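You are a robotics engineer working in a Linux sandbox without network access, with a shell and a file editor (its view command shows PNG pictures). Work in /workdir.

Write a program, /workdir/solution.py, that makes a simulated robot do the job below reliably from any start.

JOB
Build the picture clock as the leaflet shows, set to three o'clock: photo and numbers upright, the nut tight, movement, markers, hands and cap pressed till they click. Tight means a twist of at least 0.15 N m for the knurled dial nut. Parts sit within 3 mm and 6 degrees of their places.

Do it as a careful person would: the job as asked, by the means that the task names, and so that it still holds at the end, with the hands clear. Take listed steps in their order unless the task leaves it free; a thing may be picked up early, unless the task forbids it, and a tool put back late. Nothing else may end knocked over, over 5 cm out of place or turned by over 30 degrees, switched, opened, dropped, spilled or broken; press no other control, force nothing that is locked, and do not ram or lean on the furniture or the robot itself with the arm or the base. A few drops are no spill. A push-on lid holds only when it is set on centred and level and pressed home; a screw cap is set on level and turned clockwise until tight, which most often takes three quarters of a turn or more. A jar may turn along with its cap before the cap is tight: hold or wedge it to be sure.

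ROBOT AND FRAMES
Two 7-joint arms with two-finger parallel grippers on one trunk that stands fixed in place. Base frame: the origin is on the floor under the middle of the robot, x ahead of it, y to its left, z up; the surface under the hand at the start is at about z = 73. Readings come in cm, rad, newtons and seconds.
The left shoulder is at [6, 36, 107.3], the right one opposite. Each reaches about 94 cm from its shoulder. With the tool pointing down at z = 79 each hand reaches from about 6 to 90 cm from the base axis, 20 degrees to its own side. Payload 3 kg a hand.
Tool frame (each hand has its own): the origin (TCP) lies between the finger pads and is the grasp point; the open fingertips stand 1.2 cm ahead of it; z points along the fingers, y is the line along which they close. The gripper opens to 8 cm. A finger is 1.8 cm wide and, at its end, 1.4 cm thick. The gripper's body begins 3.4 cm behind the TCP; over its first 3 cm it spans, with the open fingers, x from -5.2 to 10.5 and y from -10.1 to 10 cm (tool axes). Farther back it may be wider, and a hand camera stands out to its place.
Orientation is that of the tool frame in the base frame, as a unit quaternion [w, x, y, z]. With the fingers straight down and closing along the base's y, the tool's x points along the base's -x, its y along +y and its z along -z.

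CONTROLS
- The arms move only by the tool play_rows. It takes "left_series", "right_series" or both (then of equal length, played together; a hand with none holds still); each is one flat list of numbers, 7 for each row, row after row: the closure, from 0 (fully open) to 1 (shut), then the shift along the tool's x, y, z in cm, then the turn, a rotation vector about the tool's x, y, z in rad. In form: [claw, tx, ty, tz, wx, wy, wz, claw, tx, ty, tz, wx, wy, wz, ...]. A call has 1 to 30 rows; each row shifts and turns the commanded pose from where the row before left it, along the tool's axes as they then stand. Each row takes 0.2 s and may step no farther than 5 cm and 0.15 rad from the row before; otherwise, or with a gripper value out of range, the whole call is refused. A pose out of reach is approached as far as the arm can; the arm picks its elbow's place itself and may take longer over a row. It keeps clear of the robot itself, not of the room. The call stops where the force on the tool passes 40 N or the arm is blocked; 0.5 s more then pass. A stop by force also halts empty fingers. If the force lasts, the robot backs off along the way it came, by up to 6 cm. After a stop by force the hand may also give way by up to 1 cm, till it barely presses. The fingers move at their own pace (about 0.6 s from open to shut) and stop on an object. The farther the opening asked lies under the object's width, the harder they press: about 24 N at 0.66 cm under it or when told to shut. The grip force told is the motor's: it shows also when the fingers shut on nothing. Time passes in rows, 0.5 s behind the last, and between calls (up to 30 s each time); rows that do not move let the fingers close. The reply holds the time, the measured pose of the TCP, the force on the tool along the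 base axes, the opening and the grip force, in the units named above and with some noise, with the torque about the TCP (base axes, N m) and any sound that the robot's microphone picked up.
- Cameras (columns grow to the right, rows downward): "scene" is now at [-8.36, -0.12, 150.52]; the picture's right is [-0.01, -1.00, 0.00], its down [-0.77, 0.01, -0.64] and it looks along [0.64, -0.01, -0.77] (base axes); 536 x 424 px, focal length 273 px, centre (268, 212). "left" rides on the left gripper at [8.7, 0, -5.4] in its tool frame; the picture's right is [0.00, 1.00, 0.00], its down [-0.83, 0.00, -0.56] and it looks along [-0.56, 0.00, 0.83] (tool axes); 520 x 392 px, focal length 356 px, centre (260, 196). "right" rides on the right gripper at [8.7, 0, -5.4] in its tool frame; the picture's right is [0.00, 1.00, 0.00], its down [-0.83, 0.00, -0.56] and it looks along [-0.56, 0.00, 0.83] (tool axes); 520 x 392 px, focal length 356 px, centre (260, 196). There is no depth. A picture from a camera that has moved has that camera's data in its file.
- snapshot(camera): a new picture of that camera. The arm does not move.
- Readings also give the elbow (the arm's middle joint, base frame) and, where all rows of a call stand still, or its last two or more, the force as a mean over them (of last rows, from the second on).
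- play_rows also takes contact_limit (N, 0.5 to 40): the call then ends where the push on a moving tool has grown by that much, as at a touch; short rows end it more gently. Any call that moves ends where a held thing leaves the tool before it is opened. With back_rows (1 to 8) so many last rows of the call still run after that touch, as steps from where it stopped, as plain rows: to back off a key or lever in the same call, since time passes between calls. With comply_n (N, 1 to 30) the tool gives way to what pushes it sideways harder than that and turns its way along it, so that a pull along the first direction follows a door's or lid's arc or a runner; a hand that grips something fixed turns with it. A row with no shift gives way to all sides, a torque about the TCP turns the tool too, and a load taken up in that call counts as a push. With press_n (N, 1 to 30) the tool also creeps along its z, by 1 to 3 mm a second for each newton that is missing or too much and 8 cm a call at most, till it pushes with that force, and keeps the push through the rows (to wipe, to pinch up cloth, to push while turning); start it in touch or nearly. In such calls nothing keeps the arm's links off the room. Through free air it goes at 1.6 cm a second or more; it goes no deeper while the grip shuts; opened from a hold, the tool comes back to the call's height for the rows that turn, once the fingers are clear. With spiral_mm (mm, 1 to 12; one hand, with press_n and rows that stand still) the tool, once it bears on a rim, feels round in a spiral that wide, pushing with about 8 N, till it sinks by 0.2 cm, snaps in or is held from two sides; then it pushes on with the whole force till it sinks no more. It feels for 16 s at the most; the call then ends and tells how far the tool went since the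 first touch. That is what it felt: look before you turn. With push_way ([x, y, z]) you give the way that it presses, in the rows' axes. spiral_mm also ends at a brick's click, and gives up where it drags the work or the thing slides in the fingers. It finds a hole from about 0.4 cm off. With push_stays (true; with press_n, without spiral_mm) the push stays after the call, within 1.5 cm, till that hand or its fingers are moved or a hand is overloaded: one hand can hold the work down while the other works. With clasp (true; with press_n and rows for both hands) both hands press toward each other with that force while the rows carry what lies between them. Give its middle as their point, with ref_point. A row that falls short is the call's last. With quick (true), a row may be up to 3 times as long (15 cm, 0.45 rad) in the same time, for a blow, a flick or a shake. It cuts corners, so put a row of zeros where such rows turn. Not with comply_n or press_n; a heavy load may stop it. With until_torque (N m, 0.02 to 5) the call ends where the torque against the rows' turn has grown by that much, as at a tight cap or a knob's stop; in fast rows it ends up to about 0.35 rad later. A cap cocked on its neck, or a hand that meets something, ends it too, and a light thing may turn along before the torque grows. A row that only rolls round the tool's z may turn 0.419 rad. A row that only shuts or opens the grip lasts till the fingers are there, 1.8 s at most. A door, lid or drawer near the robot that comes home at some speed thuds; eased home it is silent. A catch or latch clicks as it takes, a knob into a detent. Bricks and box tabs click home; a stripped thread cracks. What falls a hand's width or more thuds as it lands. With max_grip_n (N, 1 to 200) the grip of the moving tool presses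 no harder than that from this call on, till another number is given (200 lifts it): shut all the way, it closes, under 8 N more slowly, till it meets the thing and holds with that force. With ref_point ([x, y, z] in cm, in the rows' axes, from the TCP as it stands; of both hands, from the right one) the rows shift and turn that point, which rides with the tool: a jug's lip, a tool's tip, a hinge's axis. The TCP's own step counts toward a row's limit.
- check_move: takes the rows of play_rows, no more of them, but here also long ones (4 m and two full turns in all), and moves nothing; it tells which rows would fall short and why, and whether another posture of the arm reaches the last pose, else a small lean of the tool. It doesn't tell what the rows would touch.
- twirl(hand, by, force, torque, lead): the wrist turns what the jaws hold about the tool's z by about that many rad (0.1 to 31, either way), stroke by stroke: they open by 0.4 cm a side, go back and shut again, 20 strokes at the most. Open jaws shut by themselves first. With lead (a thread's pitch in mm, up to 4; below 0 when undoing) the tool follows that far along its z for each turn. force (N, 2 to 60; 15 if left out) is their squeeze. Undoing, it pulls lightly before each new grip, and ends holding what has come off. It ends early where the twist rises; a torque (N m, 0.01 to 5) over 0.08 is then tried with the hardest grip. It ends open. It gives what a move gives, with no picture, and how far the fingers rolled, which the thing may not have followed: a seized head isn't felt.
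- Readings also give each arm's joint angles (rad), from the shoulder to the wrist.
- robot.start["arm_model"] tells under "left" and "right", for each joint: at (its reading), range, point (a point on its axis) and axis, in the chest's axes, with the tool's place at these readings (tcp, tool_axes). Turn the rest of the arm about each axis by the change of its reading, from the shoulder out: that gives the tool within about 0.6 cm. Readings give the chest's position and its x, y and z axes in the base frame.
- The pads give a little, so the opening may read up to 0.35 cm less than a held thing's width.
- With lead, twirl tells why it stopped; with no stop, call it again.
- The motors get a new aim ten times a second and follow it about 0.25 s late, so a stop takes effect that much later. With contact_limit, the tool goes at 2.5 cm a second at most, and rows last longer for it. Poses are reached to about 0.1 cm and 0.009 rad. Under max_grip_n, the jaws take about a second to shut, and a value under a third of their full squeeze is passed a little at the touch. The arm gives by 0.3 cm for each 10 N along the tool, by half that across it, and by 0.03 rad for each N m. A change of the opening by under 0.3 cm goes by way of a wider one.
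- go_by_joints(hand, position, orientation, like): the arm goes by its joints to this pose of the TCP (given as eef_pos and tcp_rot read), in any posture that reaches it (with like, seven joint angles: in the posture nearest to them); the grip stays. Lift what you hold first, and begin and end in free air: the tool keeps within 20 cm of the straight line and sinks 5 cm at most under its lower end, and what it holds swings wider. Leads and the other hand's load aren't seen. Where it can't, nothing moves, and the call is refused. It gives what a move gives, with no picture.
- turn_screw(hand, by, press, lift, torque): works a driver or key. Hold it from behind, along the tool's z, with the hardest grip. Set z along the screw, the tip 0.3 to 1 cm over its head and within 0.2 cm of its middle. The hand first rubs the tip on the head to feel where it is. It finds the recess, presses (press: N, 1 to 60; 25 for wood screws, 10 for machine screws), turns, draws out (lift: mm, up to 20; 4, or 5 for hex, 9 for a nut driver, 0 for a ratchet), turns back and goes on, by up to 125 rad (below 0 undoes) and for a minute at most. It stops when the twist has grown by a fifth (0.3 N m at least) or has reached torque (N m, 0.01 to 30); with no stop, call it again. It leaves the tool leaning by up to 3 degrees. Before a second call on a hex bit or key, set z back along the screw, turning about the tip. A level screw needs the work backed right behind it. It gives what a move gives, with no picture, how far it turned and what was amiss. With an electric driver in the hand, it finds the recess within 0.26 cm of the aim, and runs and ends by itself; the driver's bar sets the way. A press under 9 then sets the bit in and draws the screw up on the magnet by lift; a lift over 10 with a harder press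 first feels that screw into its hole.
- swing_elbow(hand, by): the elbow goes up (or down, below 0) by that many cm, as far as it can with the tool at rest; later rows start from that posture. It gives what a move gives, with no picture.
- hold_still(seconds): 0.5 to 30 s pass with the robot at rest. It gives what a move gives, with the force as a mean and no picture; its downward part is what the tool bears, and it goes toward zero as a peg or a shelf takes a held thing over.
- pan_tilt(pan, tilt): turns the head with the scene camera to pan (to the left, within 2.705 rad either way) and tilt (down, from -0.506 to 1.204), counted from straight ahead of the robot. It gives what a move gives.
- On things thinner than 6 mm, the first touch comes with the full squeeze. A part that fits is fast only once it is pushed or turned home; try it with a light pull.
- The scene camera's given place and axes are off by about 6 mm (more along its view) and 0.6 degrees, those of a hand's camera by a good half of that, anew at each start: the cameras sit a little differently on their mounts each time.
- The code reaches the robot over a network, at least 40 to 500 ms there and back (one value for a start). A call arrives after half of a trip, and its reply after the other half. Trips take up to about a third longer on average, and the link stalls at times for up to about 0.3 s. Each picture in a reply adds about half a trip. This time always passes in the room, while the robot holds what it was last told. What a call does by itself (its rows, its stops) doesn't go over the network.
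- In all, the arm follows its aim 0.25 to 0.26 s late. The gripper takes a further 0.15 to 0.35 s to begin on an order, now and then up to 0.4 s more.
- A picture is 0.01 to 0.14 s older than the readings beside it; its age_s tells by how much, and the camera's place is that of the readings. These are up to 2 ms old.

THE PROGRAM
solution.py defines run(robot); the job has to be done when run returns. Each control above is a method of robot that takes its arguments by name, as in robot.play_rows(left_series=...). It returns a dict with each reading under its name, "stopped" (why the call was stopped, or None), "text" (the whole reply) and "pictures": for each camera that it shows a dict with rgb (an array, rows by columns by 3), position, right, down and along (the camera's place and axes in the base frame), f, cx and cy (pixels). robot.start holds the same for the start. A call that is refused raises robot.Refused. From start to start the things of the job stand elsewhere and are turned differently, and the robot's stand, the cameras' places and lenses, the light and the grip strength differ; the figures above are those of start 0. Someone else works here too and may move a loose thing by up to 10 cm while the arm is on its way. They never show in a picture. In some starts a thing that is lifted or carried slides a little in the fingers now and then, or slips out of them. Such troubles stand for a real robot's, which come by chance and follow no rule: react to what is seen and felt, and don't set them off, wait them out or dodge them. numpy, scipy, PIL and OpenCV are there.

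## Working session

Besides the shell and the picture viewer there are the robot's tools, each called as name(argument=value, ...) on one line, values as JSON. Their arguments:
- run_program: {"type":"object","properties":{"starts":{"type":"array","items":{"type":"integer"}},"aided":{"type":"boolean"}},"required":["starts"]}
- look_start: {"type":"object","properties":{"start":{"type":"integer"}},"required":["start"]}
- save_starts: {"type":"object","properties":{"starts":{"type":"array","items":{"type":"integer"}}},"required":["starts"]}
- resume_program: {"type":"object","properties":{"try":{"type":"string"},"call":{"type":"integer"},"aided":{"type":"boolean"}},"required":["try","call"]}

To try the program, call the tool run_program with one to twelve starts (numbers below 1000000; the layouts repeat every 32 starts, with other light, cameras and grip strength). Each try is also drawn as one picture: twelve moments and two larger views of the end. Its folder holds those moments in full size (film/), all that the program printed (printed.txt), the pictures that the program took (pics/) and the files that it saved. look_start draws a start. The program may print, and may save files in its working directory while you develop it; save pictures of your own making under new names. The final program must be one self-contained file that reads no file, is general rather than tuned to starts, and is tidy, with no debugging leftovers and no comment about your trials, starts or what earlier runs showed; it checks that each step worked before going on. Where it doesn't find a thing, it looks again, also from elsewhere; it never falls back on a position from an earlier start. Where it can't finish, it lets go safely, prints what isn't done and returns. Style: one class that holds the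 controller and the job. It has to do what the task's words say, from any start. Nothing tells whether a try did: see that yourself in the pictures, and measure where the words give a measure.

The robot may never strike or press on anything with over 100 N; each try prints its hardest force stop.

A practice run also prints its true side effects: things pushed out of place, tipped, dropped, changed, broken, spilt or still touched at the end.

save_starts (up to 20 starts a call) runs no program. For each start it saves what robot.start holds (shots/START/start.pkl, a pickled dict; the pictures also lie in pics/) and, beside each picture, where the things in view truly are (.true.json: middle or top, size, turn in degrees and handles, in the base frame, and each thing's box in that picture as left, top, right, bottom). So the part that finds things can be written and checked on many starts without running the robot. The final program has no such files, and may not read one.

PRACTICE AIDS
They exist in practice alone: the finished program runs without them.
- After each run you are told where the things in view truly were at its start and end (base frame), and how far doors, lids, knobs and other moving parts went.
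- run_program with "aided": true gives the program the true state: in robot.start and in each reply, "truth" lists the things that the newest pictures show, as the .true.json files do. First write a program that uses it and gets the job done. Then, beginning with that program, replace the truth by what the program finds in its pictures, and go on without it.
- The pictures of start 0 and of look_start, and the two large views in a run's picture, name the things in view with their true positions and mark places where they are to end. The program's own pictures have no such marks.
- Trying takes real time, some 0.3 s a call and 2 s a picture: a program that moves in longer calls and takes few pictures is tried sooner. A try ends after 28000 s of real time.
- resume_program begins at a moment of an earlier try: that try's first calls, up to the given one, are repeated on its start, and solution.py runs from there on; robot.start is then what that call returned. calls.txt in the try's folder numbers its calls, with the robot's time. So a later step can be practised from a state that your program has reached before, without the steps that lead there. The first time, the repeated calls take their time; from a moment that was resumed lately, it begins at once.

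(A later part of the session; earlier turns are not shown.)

```bash
cd /workdir; cat dev/d_reach.py; cat dev/dl.py; cat dev/q21.py dev/q22.py
```

```text
# ---------------------------------------------------------------- room for the hand and reach of the arm

SIDES = {"left": 1, "right": -1}
PARKED = {hand: tool_pose((40, 37 * side, 108), 0) for hand, side in SIDES.items()}
READY = {hand: tool_pose((62, 16 * side, 102), -0.3 * side) for hand, side in SIDES.items()}


def lattice(xs, ys, zs, spacing):
    """Points on the sides and on the leading face of a box in the tool's frame."""
    points = np.array(list(product(*(np.linspace(*ends, 2 + int(np.ptp(ends) / spacing)) for ends in (xs, ys, zs)))))
    return points[(points == points.max(0)).any(1) | (points == points.min(0))[:, :2].any(1)]


FINGER = np.vstack([lattice((-0.9, 0.9), (0, 1.4), (-0.7, 1.2), 0.65),
                    [(x, y, z) for x in (-1.1, 0, 1.1) for y, z in ((2.1, -1.6), (2.8, -2.6))]])
BODY = np.vstack([lattice((-2.1, 2.1), (-10.2, 10.2), (-4.6, -3.4), 1.3), lattice((-2.2, 2.2), (-10.2, 10.2), (-13, -6), 2.3),
                  lattice((-5.2, -2), (-1.6, 1.6), (-8.5, -4.5), 1.3), lattice((3, 11), (-1.5, 1.5), (-8.3, -4.9), 1.4),
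                  *[np.c_[ring(4.6, count=14), np.full(14, z)] for z in (-11, -14, -17, -20, -23, -27)]])
WRIST = np.vstack([np.c_[ring(7 * np.cos(a), count=14), np.full(14, -7 * np.sin(a))] for a in (0, 0.6, 1.1, 1.4)])


def widened(heights):
    """The heights as the fingers and the hand's body must respect them, each with four growing margins."""
    def grown(margins):
        return np.dstack([cv2.dilate(heights, disc(beside)) + TABLE + over for beside, over in margins])

    return Bag(fingers=grown(((0.2, 0.08), (0.2, 0.08), (0.4, 0.08), (0.8, 0.08))),
               body=grown(((0.4, 0.2), (0.8, 0.35), (1.4, 0.5), (2.6, 0.8))))


def posture(hand, tools):
    """For each tool pose: the wrist's place, the arm's spare reach, the yaw, and the last joint's turn off its middle."""
    shoulder, along = np.array([6, 36 * SIDES[hand], 107.3]), tools[:, :3, 2]
    flange = tools[:, :3, 3] - 20.7 * along
    outward = unit((flange - shoulder) * (1, 1, 0))
    wrist = flange - 8.8 * unit(outward - along * (outward * along).sum(1, keepdims=True))
    middle = np.arctan2(outward[:, 1], outward[:, 0]) - SIDES[hand] * np.pi / 4
    twist = wrap(np.arctan2(-tools[:, 0, 1], tools[:, 1, 1]) - middle)
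    return Bag(wrist=wrist, slack=71.9 - np.linalg.norm(wrist - shoulder, axis=1), yaw=middle + twist, twist=np.abs(twist))


def intrusion(heights, tools, points, origins=None):
    """For each tool pose and margin, how far the points lie under the heights."""
    world = (points @ tools[:, :3, :3].transpose(0, 2, 1) if origins is None else points) \
        + (tools[:, :3, 3] if origins is None else origins)[:, None]
    return (heights[map_cells(world)] - np.float32(world[..., 2:])).max(1)


def finger_points(opening):
    return np.vstack([(FINGER + (0, opening / 2, 0)) * (1, side, 1) for side in (1, -1)])


def effort(hand, tools, opening, room, lenient=False):
    """How awkward each tool pose is for the hand: 0 with room and reach to spare, infinite where it can't be."""
    tools = np.reshape(tools, (-1, 4, 4))
    arm, across = posture(hand, tools), -SIDES[hand] * tools[:, 1, 3]
    cost = ramp(-arm.slack, -4, -0.7) + 0.6 * ramp(arm.twist, 1.2, 2.55) + ramp(across, 6, 24)
    cost += 4 * ramp(-arm.slack, -0.7, 0.3) + 2 * ramp(arm.twist, 2.55, 2.8)
    cost[(arm.slack < 0.7 - 0.7 * lenient) | (arm.slack > 45) | (arm.twist > 2.55 + 0.25 * lenient) | (across > 24 + lenient)] = np.inf
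    possible = np.flatnonzero(np.isfinite(cost))
    for chunk in (possible[k:k + 300] for k in range(0, len(possible), 300)):
        for depth in (intrusion(room.fingers, tools[chunk], finger_points(opening)),
                      np.maximum(intrusion(room.body, tools[chunk], BODY),
                                 intrusion(room.body, tools[chunk], WRIST, arm.wrist[chunk]))):
            cost[chunk] += np.array([np.inf, 3 if lenient else np.inf, 1.2, 0.35, 0])[(depth <= 0).sum(1)]
    return cost


def path(hand, start, end, step=4.0, turn=0.14):
    """Tool poses from start (left out) to end, turning the way that the last joint allows."""
    ends = np.array([start, end])
    first, last = (np.r_[tool[:3, 3], yaw, turn_between(np.eye(4), inverse(tool_pose((0, 0, 0), yaw)) @ tool)]
                   for tool, yaw in zip(ends, posture(hand, ends).yaw))
    way = last - first
    count = int(max(np.linalg.norm(way[:3]) / step, (abs(way[3]) + np.linalg.norm(way[4:])) / turn)) + 1
    return [tool_pose(x[:3], x[3]) @ rigid(turn=x[4:]) for x in np.linspace(first, last, count + 1)[1:]]


def sweep(hand, start, goals, step=4.0, turn=0.14):
    poses = [start]
    for goal in goals:
        poses += path(hand, poses[-1], goal, step, turn)
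    return poses


def raised(tool, by):
    return shifted(tool, by * UP)


def route(hand, start, end, load, room):
    """Waypoints from start to end: up as far as the fingers and their load need, across and down."""
    def drawn_in(tool, by, height):
        inward = np.r_[(42, 8 * SIDES[hand]) - tool[:2, 3], 0]
        return shifted(tool, inward * min(1, by / (np.linalg.norm(inward) + 1e-6)) + max(0, height - tool[2, 3]) * UP)

    def waypoints(first, last, height):
        return [drawn_in(start, 0, height), drawn_in(start, first, height), drawn_in(end, last, height), drawn_in(end, 0, height)]

    options = []
    for first, last in ((0, 0), (10, 0), (0, 10), (10, 10), (22, 22)):
        tools = np.array(sweep(hand, start, waypoints(first, last, 0), 1.5))
        arm = posture(hand, tools)
        depth = np.max([intrusion(room.body, tools, load), intrusion(room.body, tools, BODY),
                        intrusion(room.body, tools, WRIST, arm.wrist)], 0)[:, 1:] + 1.0
        for margin, risk in enumerate((8, 3, 0)):
            height = np.max((tools[:, 2, 3] + depth[:, margin])[depth[:, margin] > 0], initial=TABLE)
            cost = risk + max(0, height - 82) + 0.3 * (first + last) + 20 * max(0, 0.5 - arm.slack.min())
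            options.append((cost, first, last, height))
    _, first, last, height = min(options)
    if height > 112:
        raise RuntimeError("there is no clear way for the hand")
    return waypoints(first, last, height) + [end]


# ---------------------------------------------------------------- the leaflet's steps and how to hold the parts

def handling(width, band, low, entry, force):
    """How to hold and fit a part: its width between the fingers, the heights on it that they may pinch, the
    least height of the fingertips over its foot, how high over its seat it can first touch, and the push."""
    return Bag(width=width, band=band, low=low, entry=entry, force=force)


HANDLING = {
    "movement": handling(1.2, (2.2, 3.8), 2.0, 3.1, 20), "photo": handling(3.36, (0.45, 1.4), 0.57, 4.5, 10),
    "nut": handling(2.6, (0, 0.76), 0.2, 3.1, 5), "tile": handling(2.6, (0.8, 1.7), 1.08, 0.8, 12),
    "stud": handling(1.6, (0.8, 1.6), 1.08, 0.8, 12), "hour": handling(1.8, (0, 0.8), 0.2, 2.2, 12),
    "minute": handling(1.8, (0, 0.8), 0.2, 1.3, 12), "cap": handling(1.62, (0, 0.8), 0.18, 0.5, 12),
}
BLADES = {"hour": (1, 0, 0), "minute": (0, 1, 0)}
UPRIGHTING = [(0, 0), (0.15, 1.5), (0.95, 4), (QUARTER, 5), (1.75, 5.5), (1.85, 6.5), (1.95, 8)]  # (tilt when put down, cost)


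def leaflet_steps(case):
    def step(name, kind, seat, number=None):
        return Bag(name=name, kind=kind, seat=rigid(seat), number=number)

    holes = sorted(STUD_HOLES, key=lambda hole: carry(case, (*hole, 0))[1])
    return [step("movement", "movement", (0, 0, 0.5)), step("photo", "photo", (0, 0, 2.3), 0), step("nut", "nut", (0, 0, 3.7)),
            *[step(f"tile {number}", "tile", (*hole, CASE_TOP - PIN), number) for number, hole in TILE_HOLES.items()],
            *[step(f"stud {k + 1}", "stud", (*hole, CASE_TOP - PIN)) for k, hole in enumerate(holes)],
            step("hour hand", "hour", (0, 0, 4.6)), step("minute hand", "minute", (0, 0, 5.5)), step("cap", "cap", (0, 0, 6.3))]


def upright(part):
    return lean(part.pose) < 0.2


def lowest(points, pose):
    return carry(pose, points)[:, 2].min()


def grasps(part, manner):
    """Ways to pinch the part, as a list of groups of (tool pose, cost); those of a group differ only by a shift.

    A rough pinch comes from any side, so that the part may turn as the fingers close.
    """
    how, axis = HANDLING[part.kind], part.pose[:3, 2]
    line = carry(part.pose, np.outer(np.linspace(*how.band, 17), UP))
    if upright(part):
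        limit, pitches = part.pose[2, 3] + how.low, (0, -0.2, 0.2, -0.35, 0.35, -0.5, 0.5, -0.65, -0.8)
    else:
        limit, pitches = lowest(SHAPES[part.kind].corners, part.pose) + 0.15, np.arange(-0.88, 0.6, 0.08)
    if abs(axis[2]) < 0.95 and not manner.rough:
        yaws = np.arctan2(axis[1], axis[0]) + turns(2)
    else:
        yaws = heading(part.pose) + turns(4 if part.kind == "tile" and not manner.rough else 48 if manner.lenient else 24)
    groups = []
    for yaw, pitch in product(yaws, pitches):
        tool, cost, over = tool_pose(line[8], yaw, pitch), (2.5 if upright(part) or manner.rough else 0.5) * abs(pitch), 0
        if manner.rough:
            across = carry(inverse(tool) @ part.pose, SHAPES[part.kind].corners)[:, 1]
            if np.ptp(across) > manner.opening - 0.3:
                continue
            tool = tool @ rigid((0, (across.min() + across.max()) / 2, 0))
            cost += abs(np.sin(2 * (yaw - heading(part.pose))))
        if part.kind in BLADES:
            toward_camera = tool_pose((0, 0, 0), yaw)[:3, 0] @ part.pose[:3, :3] @ BLADES[part.kind]
            cost += 0.8 * (1 - toward_camera) if abs(toward_camera) > 0.6 else 3
            over = 0.1 * (abs(toward_camera) <= 0.6)
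        tool = raised(tool, max(limit + over - lowest(FINGER, tool), -0.3))
        group = []
        for slide in np.linspace(-1.6, 1.6, 17):
            slid = shifted(tool, slide * np.array([np.cos(yaw), np.sin(yaw), 0]))
            x, _, z = ((line - slid[:3, 3]) @ slid[:3, :3]).T
            pinched = (np.abs(x) < 0.75) & (z < 1.2)
            length = pinched.mean() * np.ptp(how.band)
            if length > 0.28:
                group.append((slid, cost + 4 * max(0, 0.55 - length) + 0.8 * abs(x[pinched].mean())))
        if group:
            groups.append(sorted(group, key=lambda grasp: grasp[1])[:6])
    return groups


def pickups(part, hand, room, manner, failures=()):
    """The grasps that the hand can reach, as (the tool's pose in the part's frame, cost); the best first.

    A grasp like one that has failed costs more, and one like two of them is left out.
    """
    def distrust(tool):
        alike = sum(gap(old, tool) < 2 and np.linalg.norm(turn_between(old, tool)) < 0.5 for old in failures)
        return (0, 3, np.inf)[min(alike, 2)]

    groups = grasps(part, manner)
    costs = iter(effort(hand, [tool for group in groups for tool, _ in group], manner.opening, room, manner.lenient))
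    best = [min(((tool, cost + next(costs)) for tool, cost in group), key=lambda grasp: grasp[1]) for group in groups]
    holds = [(inverse(part.pose) @ tool, cost + distrust(tool)) for tool, cost in best]
    return sorted((hold for hold in holds if hold[1] < np.inf), key=lambda hold: hold[1])


def manners(part):
    """Ways to go about picking the part up, from the safest to the last resort."""
    width = HANDLING[part.kind].width
    ways = [(width + 1.2, False, False), (width + 0.5, False, False), (width + 0.35, True, False)]
    if part.kind == "tile" or part.kind in ROUND and not upright(part):
        ways += [(width + more, True, True) for more in (1.4, 1.0, 0.6)]
    return [Bag(opening=opening, lenient=lenient, rough=rough) for opening, lenient, rough in ways]


def layings(part, hold, spots, yaw, rough):
    """Poses to put the held part down in, as (pose, cost): upright, or else nearer to it, or at least in the open."""
    now, axis = lean(part.pose), (part.pose @ hold)[:3, 1]
    tilts = [(now, 0 if upright(part) else 12 + 12 * part.layings)]
    if not rough:
        tilts = [(0, 0)] if upright(part) else tilts + [(tilt, cost) for tilt, cost in UPRIGHTING if tilt < now - 0.3]
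    toward_upright = np.sign(np.cross(part.pose[:3, 2], UP) @ axis) if now < 3 else 0
    for (tilt, cost), way in product(tilts, (1, -1)):
        turned = rigid(turn=way * (now - tilt) * axis) @ part.pose
        if (way == (toward_upright or 1) or now >= 3) and (turned @ hold)[2, 2] < -0.55:
            turned = raised(turned, TABLE - min(lowest(SHAPES[part.kind].corners, turned), lowest(FINGER, turned @ hold) - 0.12))
            fall = lowest(SHAPES[part.kind].corners, turned) - TABLE
            for turn in turns(12):
                pose = yawed((0, 0, 0), turn) @ turned
                astray = 0 if part.kind in ROUND else 0.2 * abs(wrap(heading(pose) - yaw))
                for place, crowding in spots:
                    yield shifted(pose, np.r_[place - pose[:2, 3], 0]), cost + crowding + astray + (10 if tilt < 0.2 else 1) * fall


def cheapest_moves(hand, options, release, room):
    """Of the options (hold, end pose of the part, cost), those whose end the hand can reach, with their whole cost."""
    costs = effort(hand, [end @ hold for hold, end, _ in options], release, room) + [cost for _, _, cost in options]
    return [Bag(hand=hand, hold=options[k][0], end=options[k][1], cost=costs[k]) for k in np.argsort(costs)[:12] if costs[k] < np.inf]


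def open_spots(heights, count=3):
    """Places on the table where both hands have the most room to put a part down, as (place, cost)."""
    cost = (ramp(-distance_to(heights > 0), -8, -2.5) * 3 + ramp(-distance_to(heights > 3), -13, -5)
            + np.linalg.norm((PLACES - (44, 0)) / (14, 22), axis=-1) ** 2 + 9 * (PLACES[..., 0] < 36))
    spots = []
    for _ in range(count):
        cell = np.unravel_index(cost.argmin(), CELLS)
        spots.append((map_place(cell), 0.5 * cost[cell]))
        cost[away_from(map_place(cell)) < 7] = np.inf
    return spots


def viewing_pose(point, yaw, pitch, distance):
    """The tool pose whose camera looks at the point from that far."""
    camera = tool_pose((0, 0, 0), yaw, pitch) @ MOUNT
    return tool_pose(point - distance * camera[:3, 2] - camera[:3, 3], yaw, pitch)
import os; os.environ['OMP_NUM_THREADS']='1'; os.environ['OPENBLAS_NUM_THREADS']='1'
import glob,pickle,json,time,sys
for f in sorted(glob.glob('/workdir/dev/[a-e]_*.py')): exec(compile(open(f).read(),f,'exec'))
cv2.setNumThreads(1)
log=dp=true_near=pp=tp=pt=lambda *a: ""
np.set_printoptions(precision=3,suppress=True,linewidth=170)
STARTS=[32,33,35,41,42,43,49,54,56,58,59,61]
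def survey(s):
    S=pickle.load(open(sorted(glob.glob(f'/workdir/runs/*_start{s}/survey.pkl'))[-1],'rb'))
    cams={h:Bag(fault=np.eye(4),wood=wood_hue([v['pic'] for v in S if v['hand']==h])) for h in ('left','right')}
    V=[make_view(v['pic'],v['hand'],v['read'][v['hand']+'_width'],cams[v['hand']]) for v in S]
    T={}
    for v in S:
        for t in v['truth'] or []: T[(t['name'],tuple(t['centre']))]=t
    return V,list(T.values()),cams
def old(f,hand,cam,width=8.0): return make_view(pickle.load(open(f,'rb'))['pic'],hand,width,cam)
def show(view,items,k=2,box=None,gamma=.8):
    im=cv2.resize(view.rgb[...,::-1],None,fx=k,fy=k,interpolation=cv2.INTER_CUBIC); im=np.uint8(255*(im/255.)**gamma); mid=None
    for m,p in items:
        e=trace(view,SHAPES[m] if isinstance(m,str) else m,p)
        for u,v in e.pixels: cv2.circle(im,(int(round((u+.5)*k-.5)),int(round((v+.5)*k-.5))),1 if k>2.5 else 0,(0,0,255),-1)
        if mid is None: mid=project(view,carry(p,(SHAPES[m] if isinstance(m,str) else m).middle))*k
    if box: im=cv2.getRectSubPix(im,(box,box),(float(mid[0]),float(mid[1])))
    return im
def sheet(ims,n,name='a'):
    ims=list(ims); ims+=[ims[0]*0]*(-len(ims)%n)
    cv2.imwrite(f'/workdir/v/{name}.png',np.vstack([np.hstack(ims[i:i+n]) for i in range(0,len(ims),n)]))
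def heat(a,lo,hi): return cv2.applyColorMap(np.uint8(255*ramp(a,lo,hi))[::-1,::-1],cv2.COLORMAP_JET)
def boards(s):
    V,T,cams=survey(s); f=f'/workdir/v/b{s}.pkl'
    if os.path.exists(f):
        case,rack,faults=pickle.load(open(f,'rb'))
        for h in cams: cams[h].fault=faults[h]
        for v in V: aim_view(v,faults[v.hand])
    else:
        case=find_board(V,list(TILE_HOLES.values())+STUD_HOLES,CASE_TOP,QUARTER)
        rack=find_board(V,RACK_ROUND_HOLES+RACK_SQUARE_HOLES,RACK_TOP,np.pi)
        case,rack=calibrate(V,[(SHAPES['case face'],case),(SHAPES['rack'],rack)],cams)
        case=upright_case(V,case)
        rack=max((rack,rack@yawed((0,0,0),np.pi)),key=lambda p:agreement(V,SHAPES['rack'],p))
        pickle.dump((case,rack,{h:cams[h].fault for h in cams}),open(f,'wb'))
    return V,T,cams,case,rack

def kind_of(n):
    for k,w in [('movement','movement'),('photo','photo'),('nut','dial nut'),('tile','tile'),('stud','stud'),('hour','hour hand'),('minute','minute'),('cap','center cap')]:
        if w in n: return k
def centre(p): return carry(p.pose,SHAPES[p.kind].middle)
def socks(case,rack): return np.vstack([carry(P,np.c_[H,np.zeros(len(H))])[:,:2] for P,H in [(case,list(TILE_HOLES.values())+STUD_HOLES),(rack,RACK_ROUND_HOLES+RACK_SQUARE_HOLES)]])
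def judge(P,T):
    used=set(); good=[]; errs=[]
    for t in T:
        k=kind_of(t['name'])
        if not k: continue
        d=[np.hypot(*(centre(p)[:2]-t['centre'][:2])) for p in P]; i=int(np.argmin(d)); p=P[i]
        if d[i]>(3 if k in('hour','minute','movement') else 1.2): print('   MISS',k,t['centre'],t.get('tilt')); continue
        used.add(i); per={'tile':90,'photo':90}.get(k,360); dy=0 if k in('stud','nut','cap') or t['tilt']>5 else wrap(np.degrees(heading(p.pose))-t['yaw'],per)
        if p.kind!=k or abs(np.degrees(lean(p.pose))-t['tilt'])>8 or d[i]>.25 or abs(dy)>4: print('   BAD',k,t['centre'],t['tilt'],'->',p.kind,round(np.degrees(lean(p.pose))),round(d[i],2),round(dy),round(p.merit,2),p.views,getattr(p,'rivals',''))
        else: good.append(p.merit); errs.append(d[i])
    print('   extra',[(p.kind,round(np.degrees(lean(p.pose))),*map(round,centre(p)[:2]),round(float(p.merit),2)) for i,p in enumerate(P) if i not in used])
    print('   good',len(good),np.sort(good)[:4].round(2),'err',np.max(errs).round(2))
from PIL import Image
def contexts(run):
    f=open(glob.glob(f'/workdir/runs/{run}*/ctx.pkl')[0],'rb'); out=[]
    while True:
        try: out.append(pickle.load(f))
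        except EOFError: return out
def view_of(run,c,off=0):
    d=glob.glob(f'/workdir/runs/{run}*')[0]; fs=sorted(glob.glob(f"{d}/pics/*_{c['hand']}.json"),key=lambda f:int(f.split('/')[-1].split('_')[0]))
    f=min(fs,key=lambda f:100*np.abs(np.array(json.load(open(f))['position'])-c['told'][:3,3]).max()+1e-3*abs(int(f.split('/')[-1].split('_')[0])-c['n']))[:-5]
    pic=json.load(open(f+'.json')); pic['rgb']=np.array(Image.open(f+'.png').convert('RGB'))
    T=c['told']; assert np.abs(T[:3,3]-pic['position']).max()<.05
    pic.update(position=T[:3,3],right=T[:3,0],down=T[:3,1],along=T[:3,2])
    return make_view(pic,c['hand'],c['width'],c['state']['cameras'][c['hand']])
def builder(c):
    b=ClockBuilder(Bag(start={})); vars(b).update(c['state']); return b
def label(im,t): cv2.putText(im,str(t),(3,14),0,.5,(0,255,0),1); return im
def scan_of(run,n=28):
    d=glob.glob(f'/workdir/runs/{run}*')[0]; P=[]
    for f in [f for f in sorted(glob.glob(d+'/pics/*.json'),key=lambda f:int(f.split('/')[-1].split('_')[0])) if '/000_' not in f and 'true' not in f][:n]:
        pic=json.load(open(f)); pic['rgb']=np.array(Image.open(f[:-5]+'.png').convert('RGB')); P.append(('left' if 'left' in f else 'right',pic))
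    cams={h:Bag(fault=np.eye(4),wood=wood_hue([p for k,p in P[:28] if k==h])) for h in SIDES}
    return [make_view(p,h,8,cams[h]) for h,p in P],cams
def scanned(run,n=28):
    V,cams=scan_of(run,n); b=ClockBuilder(Bag(start={})); b.cameras=cams; f=f'/workdir/v/sc{run}.pkl'
    if os.path.exists(f):
        b.case,b.rack,b.cameras=pickle.load(open(f,'rb')); b.steps=leaflet_steps(b.case)
        for v in V: aim_view(v,b.cameras[v.hand].fault)
    else:
        b.find_boards(V[:28]); pickle.dump((b.case,b.rack,b.cameras),open(f,'wb'))
        for v in V: aim_view(v,b.cameras[v.hand].fault)
    return V,b

def truth_of(run):
    f=open(glob.glob(f'/workdir/runs/{run}*/truth.pkl')[0],'rb'); T={}
    while True:
        try: n,ts=pickle.load(f)
        except EOFError: return list(T.values())
        for t in ts:
            if not any(k[0]==t['name'] and np.linalg.norm(np.subtract(k[1],t['centre']))<.5 for k in T): T[(t['name'],tuple(t['centre']))]=t
NEW=[40,44,45,46,47,48,50,51,52,53,55,57]
def mapped(s):
    b=ClockBuilder(Bag(start={})); f=f'/workdir/v/m{s}.pkl'
    if os.path.exists(f): b.case,b.rack,b.walls,b.obstacles,b.loose=pickle.load(open(f,'rb'))
    else:
        if s in STARTS:
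            V,T,b.cameras,b.case,b.rack=boards(s); b.steps=leaflet_steps(b.case)
        else: V,b=scanned(f'020_start{s}'); T=truth_of(f'020_start{s}')
        b.walls=find_walls(V,b.boards()); b.take_stock(V,relief(b.boards()[:1])==0); b.obstacles=find_obstacles(V,b.boards(),b.loose,b.walls)
        pickle.dump((b.case,b.rack,b.walls,b.obstacles,b.loose),open(f,'wb'))
        for p in b.loose: p.views=0
        print(s); judge(b.loose,T)
    b.steps=leaflet_steps(b.case); return b
exec(open('/workdir/dev/dl.py').read())
np.set_printoptions(legacy='1.25')
for s in map(int,sys.argv[1:]):
    b=mapped(s); o=[]; t1=time.time()
    for st in b.steps:
        C=b.candidates(st)
        if not C or C[0].kind!=st.kind: o.append(st.name+':none'); b.fitted.append(st); continue
        txt=st.name[:3]+st.name[-2:].strip()+':'
        for k in range(5):
            for p in b.candidates(st):
                m=next(b.moves(p,st),None) if p.kind==st.kind and p.number in (st.number,None) else None
                if m: break
            if not m: p=C[0]; txt+=f'FAIL{hub_of(p).round(1)}'; break
            g=p.pose@m.hold; e=m.end@m.hold
            pit=lambda t: round(np.degrees(np.arcsin(t[2,0])))
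            txt+=f"{m.hand[0]}{m.cost:.0f}"+'L'*m.lenient+'R'*m.rough+(f"({pit(g)},{pit(e)})" if pit(g) or pit(e) else '')+('' if m.final else f'>{round(np.degrees(lean(m.end)))}>')
            if m.final: break
            p.pose=m.end if lean(m.end)<.01 or lean(m.end)>3 else resting(p.kind,0 if lean(m.end)<.3 else QUARTER if lean(m.end)>1.3 else 1.1 if p.kind=='stud' else .85,heading(m.end),m.end[:2,3],TABLE); p.layings+=1
            if upright(p): p.number=st.number
        if '>' in txt or '(' in txt or 'FAIL' in txt or 'L' in txt: o.append(txt)
        b.forget(p); b.fitted.append(st)
    print(s,round(time.time()-t1),*o,flush=True)
exec(open('/workdir/dev/dl.py').read())
np.set_printoptions(legacy='1.25',precision=2)
ims=[];pics=[]
for s,at in eval(sys.argv[1]):
    b=mapped(s); p=min(b.loose,key=lambda p:np.hypot(*(hub_of(p)[:2]-at)))
    room=b.room(p); m=manners(p)[-1]; w=m.opening
    G=np.array([t for g in grasps(p,m) for t,_ in g]); best=[]
    for h in SIDES:
        a=posture(h,G); f=intrusion(room.fingers,G,finger_points(w))[:,0]; bd=intrusion(room.body,G,BODY)[:,0]; wr=intrusion(room.body,G,WRIST,a.wrist)[:,0]
        v=np.c_[-a.slack,a.twist-2.8,f,bd,wr]
        for k in np.argsort(np.maximum(v,0).sum(1))[:1]: best.append((np.maximum(v[k],0).sum(),h,round(a.yaw[k],2),round(np.arcsin(G[k,2,0]),2),v[k]))
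    print(s,p.kind,hub_of(p),round(np.degrees(lean(p.pose))),round(heading(p.pose),2),'best slack,twist,finger,body,wrist',min(best)[1:])
    H=b.heights(); c=map_pixels(hub_of(p)); im=cv2.getRectSubPix(H,(120,120),tuple(map(float,c))); im=cv2.resize(heat(im**.5,0,3.5),None,fx=3,fy=3,interpolation=0); cv2.circle(im,(180,180),2,(255,255,255),-1); ims.append(im)
    V=scanned(f'020_start{s}')[0] if s in NEW else boards(s)[0]; v=best_views(V,hub_of(p),b.boards(),3)[0]; pics.append(show(v,[(p.kind,p.pose)],2,360))
sheet(ims+pics,len(ims))
```

```bash
cd /workdir; ls runs | tr '\n' ' '; echo; for r in 024_start83 024_start76 024_start72 024_start88; do echo == $r; grep -A1 "twirl" runs/$r/log.txt | cut -c1-330 | head -24; done; cat runs/025*/printed.txt | cut -c1-250 | head -60
```

```text
002_start1 004_start0 005_start0 006_start1 007_start0 008_start0 009_start0 009_start1 009_start10 009_start11 009_start17 009_start22 010_start0 011_start0 012_start0 013_start0 014_start0 015_start0 016_start32 016_start33 016_start35 016_start41 016_start42 016_start43 016_start49 016_start54 016_start56 016_start58 016_start59 016_start61 017_start9 018_start32 018_start34 019_start32 019_start34 019_start36 019_start37 019_start38 019_start39 020_start40 020_start44 020_start45 020_start46 020_start47 020_start48 020_start50 020_start51 020_start52 020_start53 020_start55 020_start57 021_start39 021_start40 021_start51 021_start56 022_start51 023_start56 024_start72 024_start76 024_start83 024_start88 025_start72 026_start83 
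== 024_start83
 152    297     twirl {'hand': 'right', 'by': 15, 'force': 25, 'torque': 0.25, 'lead': 0.2} pos [65.35, -5.79, 78.04] F [0.2, -0.9, -0.3] w 3.87 
 152    297       ['fingers rolled: 14.992']
 157    357     twirl {'hand': 'right', 'by': 15, 'force': 25, 'torque': 0.25, 'lead': 0.2} pos [65.37, -5.93, 77.92] F [-0.2, 0.3, 0.3] w 3.9 
 157    357       ['fingers rolled: 14.992']
 162    404     twirl {'hand': 'right', 'by': 15, 'force': 25, 'torque': 0.25, 'lead': 0.2} pos [65.3, -5.93, 78.1] F [-0.3, -0.5, -0.2] w 3.88 the twist at the wrist rose to the torque asked for
 162    404       ['fingers rolled: 8.151']
== 024_start76
 159    336     twirl {'hand': 'right', 'by': 15, 'force': 25, 'torque': 0.25, 'lead': 0.2} pos [66.98, -16.05, 77.92] F [0.3, -0.3, -0.9] w 3.88 
 159    336       ['fingers rolled: 14.992']
 163    398     twirl {'hand': 'right', 'by': 15, 'force': 25, 'torque': 0.25, 'lead': 0.2} pos [66.93, -16.17, 78.01] F [-0.2, -0.3, 0.1] w 3.87 
 163    398       ['fingers rolled: 14.992']
 168    449     twirl {'hand': 'right', 'by': 15, 'force': 25, 'torque': 0.25, 'lead': 0.2} pos [66.98, -16.26, 78.13] F [-0.1, -0.9, 1.1] w 3.88 the twist at the wrist rose to the torque asked for
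 168    449       ['fingers rolled: 8.866']
== 024_start72
 154    307     twirl {'hand': 'right', 'by': 15, 'force': 25, 'torque': 0.25, 'lead': 0.2} pos [67.93, -3.05, 77.93] F [0.0, -0.8, 0.1] w 3.9 
 154    307       ['fingers rolled: 14.992']
 159    371     twirl {'hand': 'right', 'by': 15, 'force': 25, 'torque': 0.25, 'lead': 0.2} pos [67.85, -3.05, 78.01] F [0.0, -0.5, 0.0] w 3.99 
 159    371       ['fingers rolled: 14.992']
 164    439     twirl {'hand': 'right', 'by': 15, 'force': 25, 'torque': 0.25, 'lead': 0.2} pos [67.8, -3.13, 78.16] F [0.1, -0.6, -0.1] w 3.99 
 164    439       ['fingers rolled: 14.992']
 168    510     twirl {'hand': 'right', 'by': 15, 'force': 25, 'torque': 0.25, 'lead': 0.2} pos [67.95, -3.21, 78.15] F [-0.4, 0.1, -0.8] w 3.93 
 168    510       ['fingers rolled: 14.992']
 171    577     twirl {'hand': 'right', 'by': 15, 'force': 25, 'torque': 0.25, 'lead': 0.2} pos [67.92, -3.14, 78.23] F [0.2, 1.0, 0.0] w 3.97 
 171    577       ['fingers rolled: 11.17']
 174    648     twirl {'hand': 'right', 'by': 15, 'force': 25, 'torque': 0.25, 'lead': 0.2} pos [67.91, -3.16, 78.3] F [-0.1, -0.4, 0.2] w 3.89 
 174    648       ['fingers rolled: 14.992']
== 024_start88
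 165    366     twirl {'hand': 'right', 'by': 15, 'force': 25, 'torque': 0.25, 'lead': 0.2} pos [65.43, -5.05, 78.05] F [0.6, 0.1, -0.2] w 3.89 
 165    366       ['fingers rolled: 14.992']
 170    426     twirl {'hand': 'right', 'by': 15, 'force': 25, 'torque': 0.25, 'lead': 0.2} pos [65.4, -5.2, 78.0] F [-0.2, 0.2, -0.1] w 3.98 
 170    426       ['fingers rolled: 14.992']
 175    485     twirl {'hand': 'right', 'by': 15, 'force': 25, 'torque': 0.25, 'lead': 0.2} pos [65.43, -5.29, 78.15] F [-0.5, 0.0, -0.9] w 3.99 the twist at the wrist rose to the torque asked for
 175    485       ['fingers rolled: 11.345']
start 436.7 [67.93, -2.99, 78.38] F [0.1, -0.1, 0.1] T [0.03, 0.03, 0.0] 3.88 0.1 None
-64.67565401826403
grip 1.6 445.2 [67.88, -3.09, 78.35] F [-0.8, 1.1, 0.8] T [0.01, -0.02, 0.01] 2.46 34.5 None
  turn 447.6 [67.85, -3.13, 78.34] F [-0.2, 1.5, -0.1] T [0.04, -0.01, -0.06] 2.44 35.2 stopped in row 4 (right hand): the torque grew by the amount asked; the commanded pose is now the measured one
  turn 448.6 [67.85, -3.13, 78.34] F [-0.1, 0.8, 0.1] T [-0.02, 0.06, -0.06] 2.44 34.6 stopped in row 3 (right hand): the torque grew by the amount asked; the commanded pose is now the measured one
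  turn 449.7 [67.85, -3.12, 78.34] F [0.4, 0.1, -0.1] T [-0.02, 0.01, -0.05] 2.44 35.5 stopped in row 3 (right hand): the torque grew by the amount asked; the commanded pose is now the measured one
grip 1.45 456.5 [67.94, -3.08, 78.16] F [-0.4, -0.6, 0.9] T [-0.03, 0.0, -0.02] 2.4 35.2 None
  turn 459.2 [67.91, -3.08, 78.16] F [-0.6, -0.8, 0.6] T [0.0, -0.02, 0.02] 2.45 35.0 stopped in row 4 (right hand): the torque grew by the amount asked; the commanded pose is now the measured one
  turn 460.3 [67.91, -3.08, 78.16] F [0.4, 0.3, 0.8] T [-0.01, -0.03, -0.07] 2.46 35.5 stopped in row 3 (right hand): the torque grew by the amount asked; the commanded pose is now the measured one
  turn 461.3 [67.92, -3.07, 78.16] F [0.0, 0.0, 0.9] T [-0.01, -0.02, -0.09] 2.46 35.1 stopped in row 3 (right hand): the torque grew by the amount asked; the commanded pose is now the measured one
grip 1.3 466.2 [67.92, -3.13, 78.02] F [0.1, 0.4, 0.5] T [-0.06, 0.01, 0.0] 2.45 35.1 None
  turn 468.5 [67.91, -3.08, 78.05] F [-0.7, 0.2, 2.2] T [-0.06, 0.0, 0.27] 2.43 35.2 None
  turn 469.9 [67.93, -3.06, 78.06] F [-0.4, -0.1, 3.0] T [0.09, 0.0, 0.21] 2.46 35.2 None
  turn 471.4 [67.9, -3.06, 78.06] F [0.2, -0.9, 3.2] T [-0.01, -0.02, 0.1] 2.46 35.2 None
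```

```bash
cd /workdir; grep -h "verify" runs/024*/log.txt | cut -c1-150 | awk '{print}' | head -70; grep -n "inspect" runs/024_start88/log.txt | cut -c1-220 | head -30; grep -il crack runs/*/log.txt runs/*/printed.txt
```

```text
 101    169   verify movement d[-0.    0.03  0.09] r[ 0.08  0.06 -0.23] 0.72 TRUE clock movement [67.3, -3.0, 76.7] y-90.0 t0
 124    208   verify photo d[-0.02 -0.01  0.03] r[ 0.17 -0.14  0.19] 0.77 TRUE lake photo dial [68.0, -3.0, 76.0] y-90.0 t0
 101    181   verify movement d[0.   0.   0.09] r[-0.   -0.02 -0.05] 0.73 TRUE clock movement [66.2, -16.0, 76.7] y-91.0 t0
 129    228   verify photo d[-0.   -0.01  0.05] r[-0.01 -0.09  0.36] 0.85 TRUE lake photo dial [66.9, -16.0, 76.0] y-90.0 t0
 170    451   verify nut d[-0.01  0.   -0.02] r[-0.15 -0.15 -0.  ] 0.61 TRUE knurled dial nut [67.0, -16.2, 77.1] y-130.0 t0
 201    500   verify tile 9 d[-0.01  0.    0.03] r[ 0.35 -0.1  -0.6 ] 0.8 TRUE number nine tile [67.0, -8.4, 76.7] y-91.0 t0
 230    547   verify tile 6 d[0.01 0.   0.01] r[-0.02  0.44 -0.54] 0.85 TRUE number six tile [59.0, -16.2, 76.7] y-91.0 t0
 255    584   verify tile 3 d[-0.    0.01  0.  ] r[-0.03  0.32  0.62] 0.85 TRUE number three tile [66.7, -24.1, 76.7] y-90.0 t0
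 283    628   verify tile 12 d[-0.01 -0.   -0.03] r[ 0.4  -0.12  0.01] 0.83 TRUE number twelve tile [74.6, -16.4, 76.7] y-91.0 t0
 336    728   verify stud 1 d[0.   0.   0.09] r[-0.01  0.04 -0.  ] 0.77 TRUE round hour stud [71.1, -24.2, 76.7] y161.0 t0
 391    823   verify stud 2 d[0.   0.01 0.07] r[-0.07  0.12  0.  ] 0.78 TRUE round hour stud [62.0, -24.0, 76.7] y78.0 t0
 415    863   verify stud 3 d[-0.01  0.01  0.05] r[-0.09 -0.1   0.  ] 0.71 TRUE round hour stud [74.4, -21.0, 76.7] y90.0 t0
 442    907   verify stud 4 d[0.01 0.01 0.05] r[-0.08 -0.01  0.  ] 0.71 TRUE round hour stud [58.8, -20.7, 76.7] y137.0 t0
 465    944   verify stud 5 d[-0.    0.    0.02] r[-0.04  0.02  0.  ] 0.66 TRUE round hour stud [74.6, -12.1, 76.7] y136.0 t0
 493    992   verify stud 6 d[0.01 0.   0.09] r[-0.04  0.02  0.  ] 0.77 TRUE round hour stud [58.9, -11.7, 76.7] y-156.0 t0
 524   1044   verify stud 7 d[0.   0.01 0.04] r[-0.03  0.14  0.  ] 0.77 TRUE round hour stud [71.3, -8.7, 76.7] y-42.0 t0
 553   1092   verify stud 8 d[ 0.   -0.    0.06] r[ 0.01  0.09 -0.  ] 0.72 TRUE round hour stud [62.2, -8.5, 76.7] y174.0 t0
 584   1148   verify hour hand d[ 0.01  0.   -0.08] r[-0.1   0.05 -1.22] 0.65 TRUE knurled dial nut [66.6, -16.4, 77.1] y-130.0 t0
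 612   1192   verify minute hand d[ 0.01  0.01 -0.04] r[0.1  0.09 0.49] 0.71 TRUE knurled dial nut [66.6, -16.4, 77.1] y-130.0 t0
 640   1238   verify cap d[0.01 0.   0.04] r[-0.01 -0.02 -0.  ] 0.73 TRUE short hour hand [66.5, -18.1, 78.0] y-91.0 t0
  97    159   verify movement d[-0.01  0.01  0.1 ] r[ 0.17  0.16 -0.26] 0.73 TRUE clock movement [64.7, -5.8, 76.7] y-91.0 t0
 123    201   verify photo d[-0.01  0.    0.03] r[ 0.16 -0.16  0.07] 0.86 TRUE lake photo dial [65.4, -5.8, 76.0] y-91.0 t0
 164    406   verify nut d[-0.01 -0.01 -0.09] r[ 0.06 -0.03  0.  ] 0.69 TRUE knurled dial nut [65.3, -5.9, 77.1] y127.0 t0
 195    453   verify tile 9 d[-0.01 -0.    0.03] r[ 0.27 -0.06  0.12] 0.88 TRUE number nine tile [65.5, 1.9, 76.7] y-91.0 t0
 223    495   verify tile 6 d[-0.01 -0.01  0.02] r[ 0.08 -0.52  0.4 ] 0.83 TRUE number six tile [57.7, -5.7, 76.7] y-91.0 t0
 250    542   verify tile 3 d[-0.01 -0.   -0.02] r[ 0.03  0.22 -0.34] 0.8 TRUE number three tile [65.2, -13.7, 76.7] y-92.0 t0
 275    581   verify tile 12 d[-0.   -0.    0.02] r[ 0.05  0.39 -0.2 ] 0.81 TRUE number twelve tile [73.2, -6.1, 76.7] y-92.0 t0
 299    616   verify stud 1 d[0.   0.   0.04] r[-0.01  0.12  0.  ] 0.72 TRUE round hour stud [69.6, -13.9, 76.7] y26.0 t0
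 326    659   verify stud 2 d[-0.    0.    0.07] r[-0.09 -0.05  0.  ] 0.81 TRUE round hour stud [60.6, -13.6, 76.7] y121.0 t0
 357    709   verify stud 3 d[0.   0.   0.03] r[-0.    0.14  0.  ] 0.74 TRUE round hour stud [73.0, -10.8, 76.7] y-137.0 t0
 385    753   verify stud 4 d[0.01 0.   0.07] r[ 0.02  0.06 -0.  ] 0.8 TRUE round hour stud [57.3, -10.1, 76.7] y95.0 t0
 411    791   verify stud 5 d[-0.   -0.01  0.04] r[ 0.04  0.08 -0.  ] 0.72 TRUE round hour stud [73.3, -1.7, 76.7] y-4.0 t0
 436    832   verify stud 6 d[ 0.   -0.    0.08] r[0.04 0.03 0.  ] 0.77 TRUE round hour stud [57.7, -1.0, 76.7] y177.0 t0
 462    868   verify stud 7 d[ 0.    0.01 -0.02] r[-0.07  0.09  0.  ] 0.63 TRUE round hour stud [70.1, 1.8, 76.7] y-85.0 t0
 535    976   verify stud 8 d[0.01 0.01 0.04] r[-0.08  0.15  0.  ] 0.7 TRUE round hour stud [61.0, 2.1, 76.7] y-34.0 t0
 565   1028   verify hour hand d[ 0.01  0.01 -0.06] r[-0.11 -0.02  0.32] 0.71 TRUE short hour hand [65.2, -7.5, 78.0] y-92.0 t0
 593   1068   verify minute hand d[-0.    0.01 -0.06] r[ 0.19 -0.01  1.81] 0.79 TRUE short hour hand [65.2, -7.5, 78.0] y-92.0 t0
 618   1105   verify cap d[-0.02  0.01  0.  ] r[-0.03 -0.06  0.  ] 0.7 TRUE knurled dial nut [65.2, -5.9, 77.1] y126.0 t0
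 101    171   verify movement d[0.01 0.   0.1 ] r[ 0.5   0.7  -0.15] 0.72 TRUE clock movement [64.7, -5.0, 76.7] y-92.0 t0
 131    243   verify photo d[ 0.06 -0.03 -0.21] r[ 0.12 -1.35  0.  ] 0.55 TRUE lake photo dial [65.5, -5.3, 76.0] y-91.0 t0
 177    487   verify nut d[-0.01  0.   -0.07] r[ 0.02 -0.25 -0.  ] 0.62 TRUE knurled dial nut [65.4, -5.3, 77.1] y-55.0 t0
 208    536   verify tile 9 d[-0.    0.01  0.03] r[-0.24  0.   -0.36] 0.81 TRUE number nine tile [65.6, 2.6, 76.7] y-92.0 t0
 236    578   verify tile 6 d[-0.01 -0.    0.04] r[ 0.04  0.26 -0.43] 0.83 TRUE number six tile [57.6, -5.0, 76.7] y-92.0 t0
 261    616   verify tile 3 d[-0.    0.01  0.04] r[-0.31 -0.02  0.35] 0.8 TRUE number three tile [65.1, -13.0, 76.7] y-91.0 t0
 312    708   verify tile 12 d[ 0.01 -0.   -0.01] r[ 0.02  0.29 -1.64] 0.85 TRUE number twelve tile [73.1, -5.5, 76.7] y-94.0 t0
 357    785   verify stud 1 d[-0.01 -0.01  0.07] r[ 0.08 -0.12  0.  ] 0.74 TRUE round hour stud [69.6, -13.1, 76.7] y-77.0 t0
 404    868   verify stud 2 d[-0.   -0.    0.09] r[ 0.06 -0.03  0.  ] 0.7 TRUE round hour stud [60.5, -12.8, 76.7] y125.0 t0
 446    940   verify stud 3 d[ 0.   -0.    0.04] r[ 0.    0.06 -0.  ] 0.7 TRUE round hour stud [72.8, -9.9, 76.7] y78.0 t0
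 496   1027   verify stud 4 d[0.02 0.   0.14] r[ 0.03  0.06 -0.  ] 0.7 TRUE round hour stud [57.2, -9.4, 76.7] y-26.0 t0
 524   1072   verify stud 5 d[-0.   -0.01  0.04] r[0.02 0.06 0.  ] 0.68 TRUE round hour stud [73.1, -0.9, 76.7] y172.0 t0
 609   1239   verify stud 6 d[0.   0.   0.06] r[ 0.03  0.01 -0.  ] 0.77 TRUE round hour stud [57.5, -0.3, 76.7] y176.0 t0
31:  78    135   inspect True movement[54.93 -27.58 73.00 h148.4 l0.0] m0.72 d[0.07 0.1  0.  ] r[0.   0.   0.43] TRUE clock movement [55.2, -27.1, 76.1] y148.0 t0
50: 109    192   inspect True photo0[40.08 -2.35 73.00 h-174.3 l0.0] m0.86 d[-0.02  0.03  0.  ] r[ 0.    0.   -0.04] TRUE lake photo dial [40.1, -2.4, 73.7] y-174.0 t0
69: 139    260   inspect True nut[68.99 -30.72 73.00 h0.1 l0.0] m0.70 d[ 0.01 -0.02  0.  ] r[0. 0. 0.] TRUE knurled dial nut [69.0, -30.8, 73.4] y135.0 t0
94: 185    502   inspect True tile9[82.68 34.32 73.00 h-55.1 l0.0] m0.74 d[ 0. -0.  0.] r[ 0.    0.   -0.12] TRUE number nine tile [82.7, 34.3, 73.8] y-55.0 t0
111: 213    544   inspect True tile6[77.49 27.68 73.00 h-146.3 l0.0] m0.76 d[ 0.02 -0.02  0.  ] r[ 0.    0.   -0.02] TRUE number six tile [77.5, 27.7, 73.8] y-146.0 t0
128: 241    585   inspect True tile3[66.63 30.62 73.80 h-90.0 l0.0] m0.82 d[ 0.01 -0.01  0.  ] r[ 0.    0.   -0.14] TRUE number three tile [66.6, 30.6, 74.7] y-90.0 t0
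145: 266    625   inspect True tile12[76.88 14.82 73.00 h143.9 l0.0] m0.64 d[ 0.03 -0.02  0.  ] r[ 0.    0.   -0.25] TRUE number twelve tile [76.8, 14.8, 73.8] y144.0 t0
157: 292    674   inspect True tile12[42.39 -0.03 73.00 h142.9 l0.0] m0.81 d[-0.11  0.01  0.  ] r[ 0.    0.   -0.96] TRUE number twelve tile [42.4, 0.0, 73.8] y143.0 t0
176: 320    724   inspect None stud[56.34 38.38 73.00 h1.4 l0.0] m0.17 d[ 0.1  -0.05  0.  ] r[0. 0. 0.] TRUE candle cup [52.0, 39.5, 74.7] y-90.0 t0
185: 334    752   inspect True stud[78.11 8.61 73.00 h-2.0 l0.0] m0.79 d[0.03 0.01 0.  ] r[0. 0. 0.] TRUE round hour stud [78.0, 8.6, 73.8] y-47.0 t0
202: 362    796   inspect True stud[56.26 38.41 73.00 h1.7 l0.0] m0.77 d[ 0.02 -0.    0.  ] r[0. 0. 0.] TRUE round hour stud [56.2, 38.4, 73.8] y38.0 t0
212: 381    833   inspect True stud[43.18 23.32 73.00 h0.3 l0.0] m0.69 d[0.04 0.01 0.  ] r[0. 0. 0.] TRUE round hour stud [43.1, 23.3, 73.8] y158.0 t0
229: 409    878   inspect None stud[61.07 35.95 73.00 h0.6 l0.0] m0.02 d[-0.09  0.02  0.  ] r[0. 0. 0.] TRUE short candle [61.0, 39.5, 77.4] y-90.0 t0
239: 424    906   inspect True stud[50.44 7.70 73.00 h1.4 l0.0] m0.81 d[-0.08  0.05  0.  ] r[0. 0. 0.] TRUE round hour stud [50.5, 7.6, 73.8] y-174.0 t0
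258: 454    958   inspect True stud[56.30 38.47 73.00 h-0.5 l0.0] m0.75 d[0.02 0.06 0.  ] r[0. 0. 0.] TRUE round hour stud [56.2, 38.4, 73.8] y38.0 t0
268: 473    993   inspect True stud[56.24 38.41 73.00 h1.0 l0.0] m0.75 d[0.03 0.03 0.  ] r[0. 0. 0.] TRUE round hour stud [56.2, 38.4, 73.8] y38.0 t0
285: 501   1039   inspect True stud[49.98 12.28 73.00 h3.3 l0.0] m0.65 d[ 0.07 -0.02  0.  ] r[0. 0. 0.] TRUE round hour stud [49.9, 12.2, 73.8] y177.0 t0
302: 529   1080   inspect False cap[55.51 14.46 74.60 h5.4 l0.0] m0.62 d[ 0.13 -0.02  0.8 ] r[0.   0.   7.73] TRUE round hour stud [55.4, 14.4, 74.7] y-90.0 t0
306: 535   1119   inspect True stud[49.38 18.00 74.67 h179.0 l180.0] m0.72 d[0.03 0.01 0.  ] r[0. 0. 0.] TRUE round hour stud [49.3, 18.0, 73.8] y-145.0 t180
318: 564   1168   inspect True stud[43.06 1.05 73.34 h145.3 l63.0] m0.73 d[ 0.05 -0.04  0.  ] r[ 0.    0.   -0.76] TRUE round hour stud [42.4, 1.4, 73.7] y-102.0 t62
328: 586   1206   inspect True stud[42.47 1.08 73.00 h26.4 l0.0] m0.80 d[-0.04 -0.01  0.  ] r[0. 0. 0.] TRUE round hour stud [42.5, 1.1, 73.8] y159.0 t0
347: 617   1271   inspect True cap[66.03 -20.75 73.00 h3.5 l0.0] m0.76 d[-0.07 -0.01  0.  ] r[0. 0. 0.] TRUE domed center cap [66.1, -20.8, 73.6] y12.0 t0
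```

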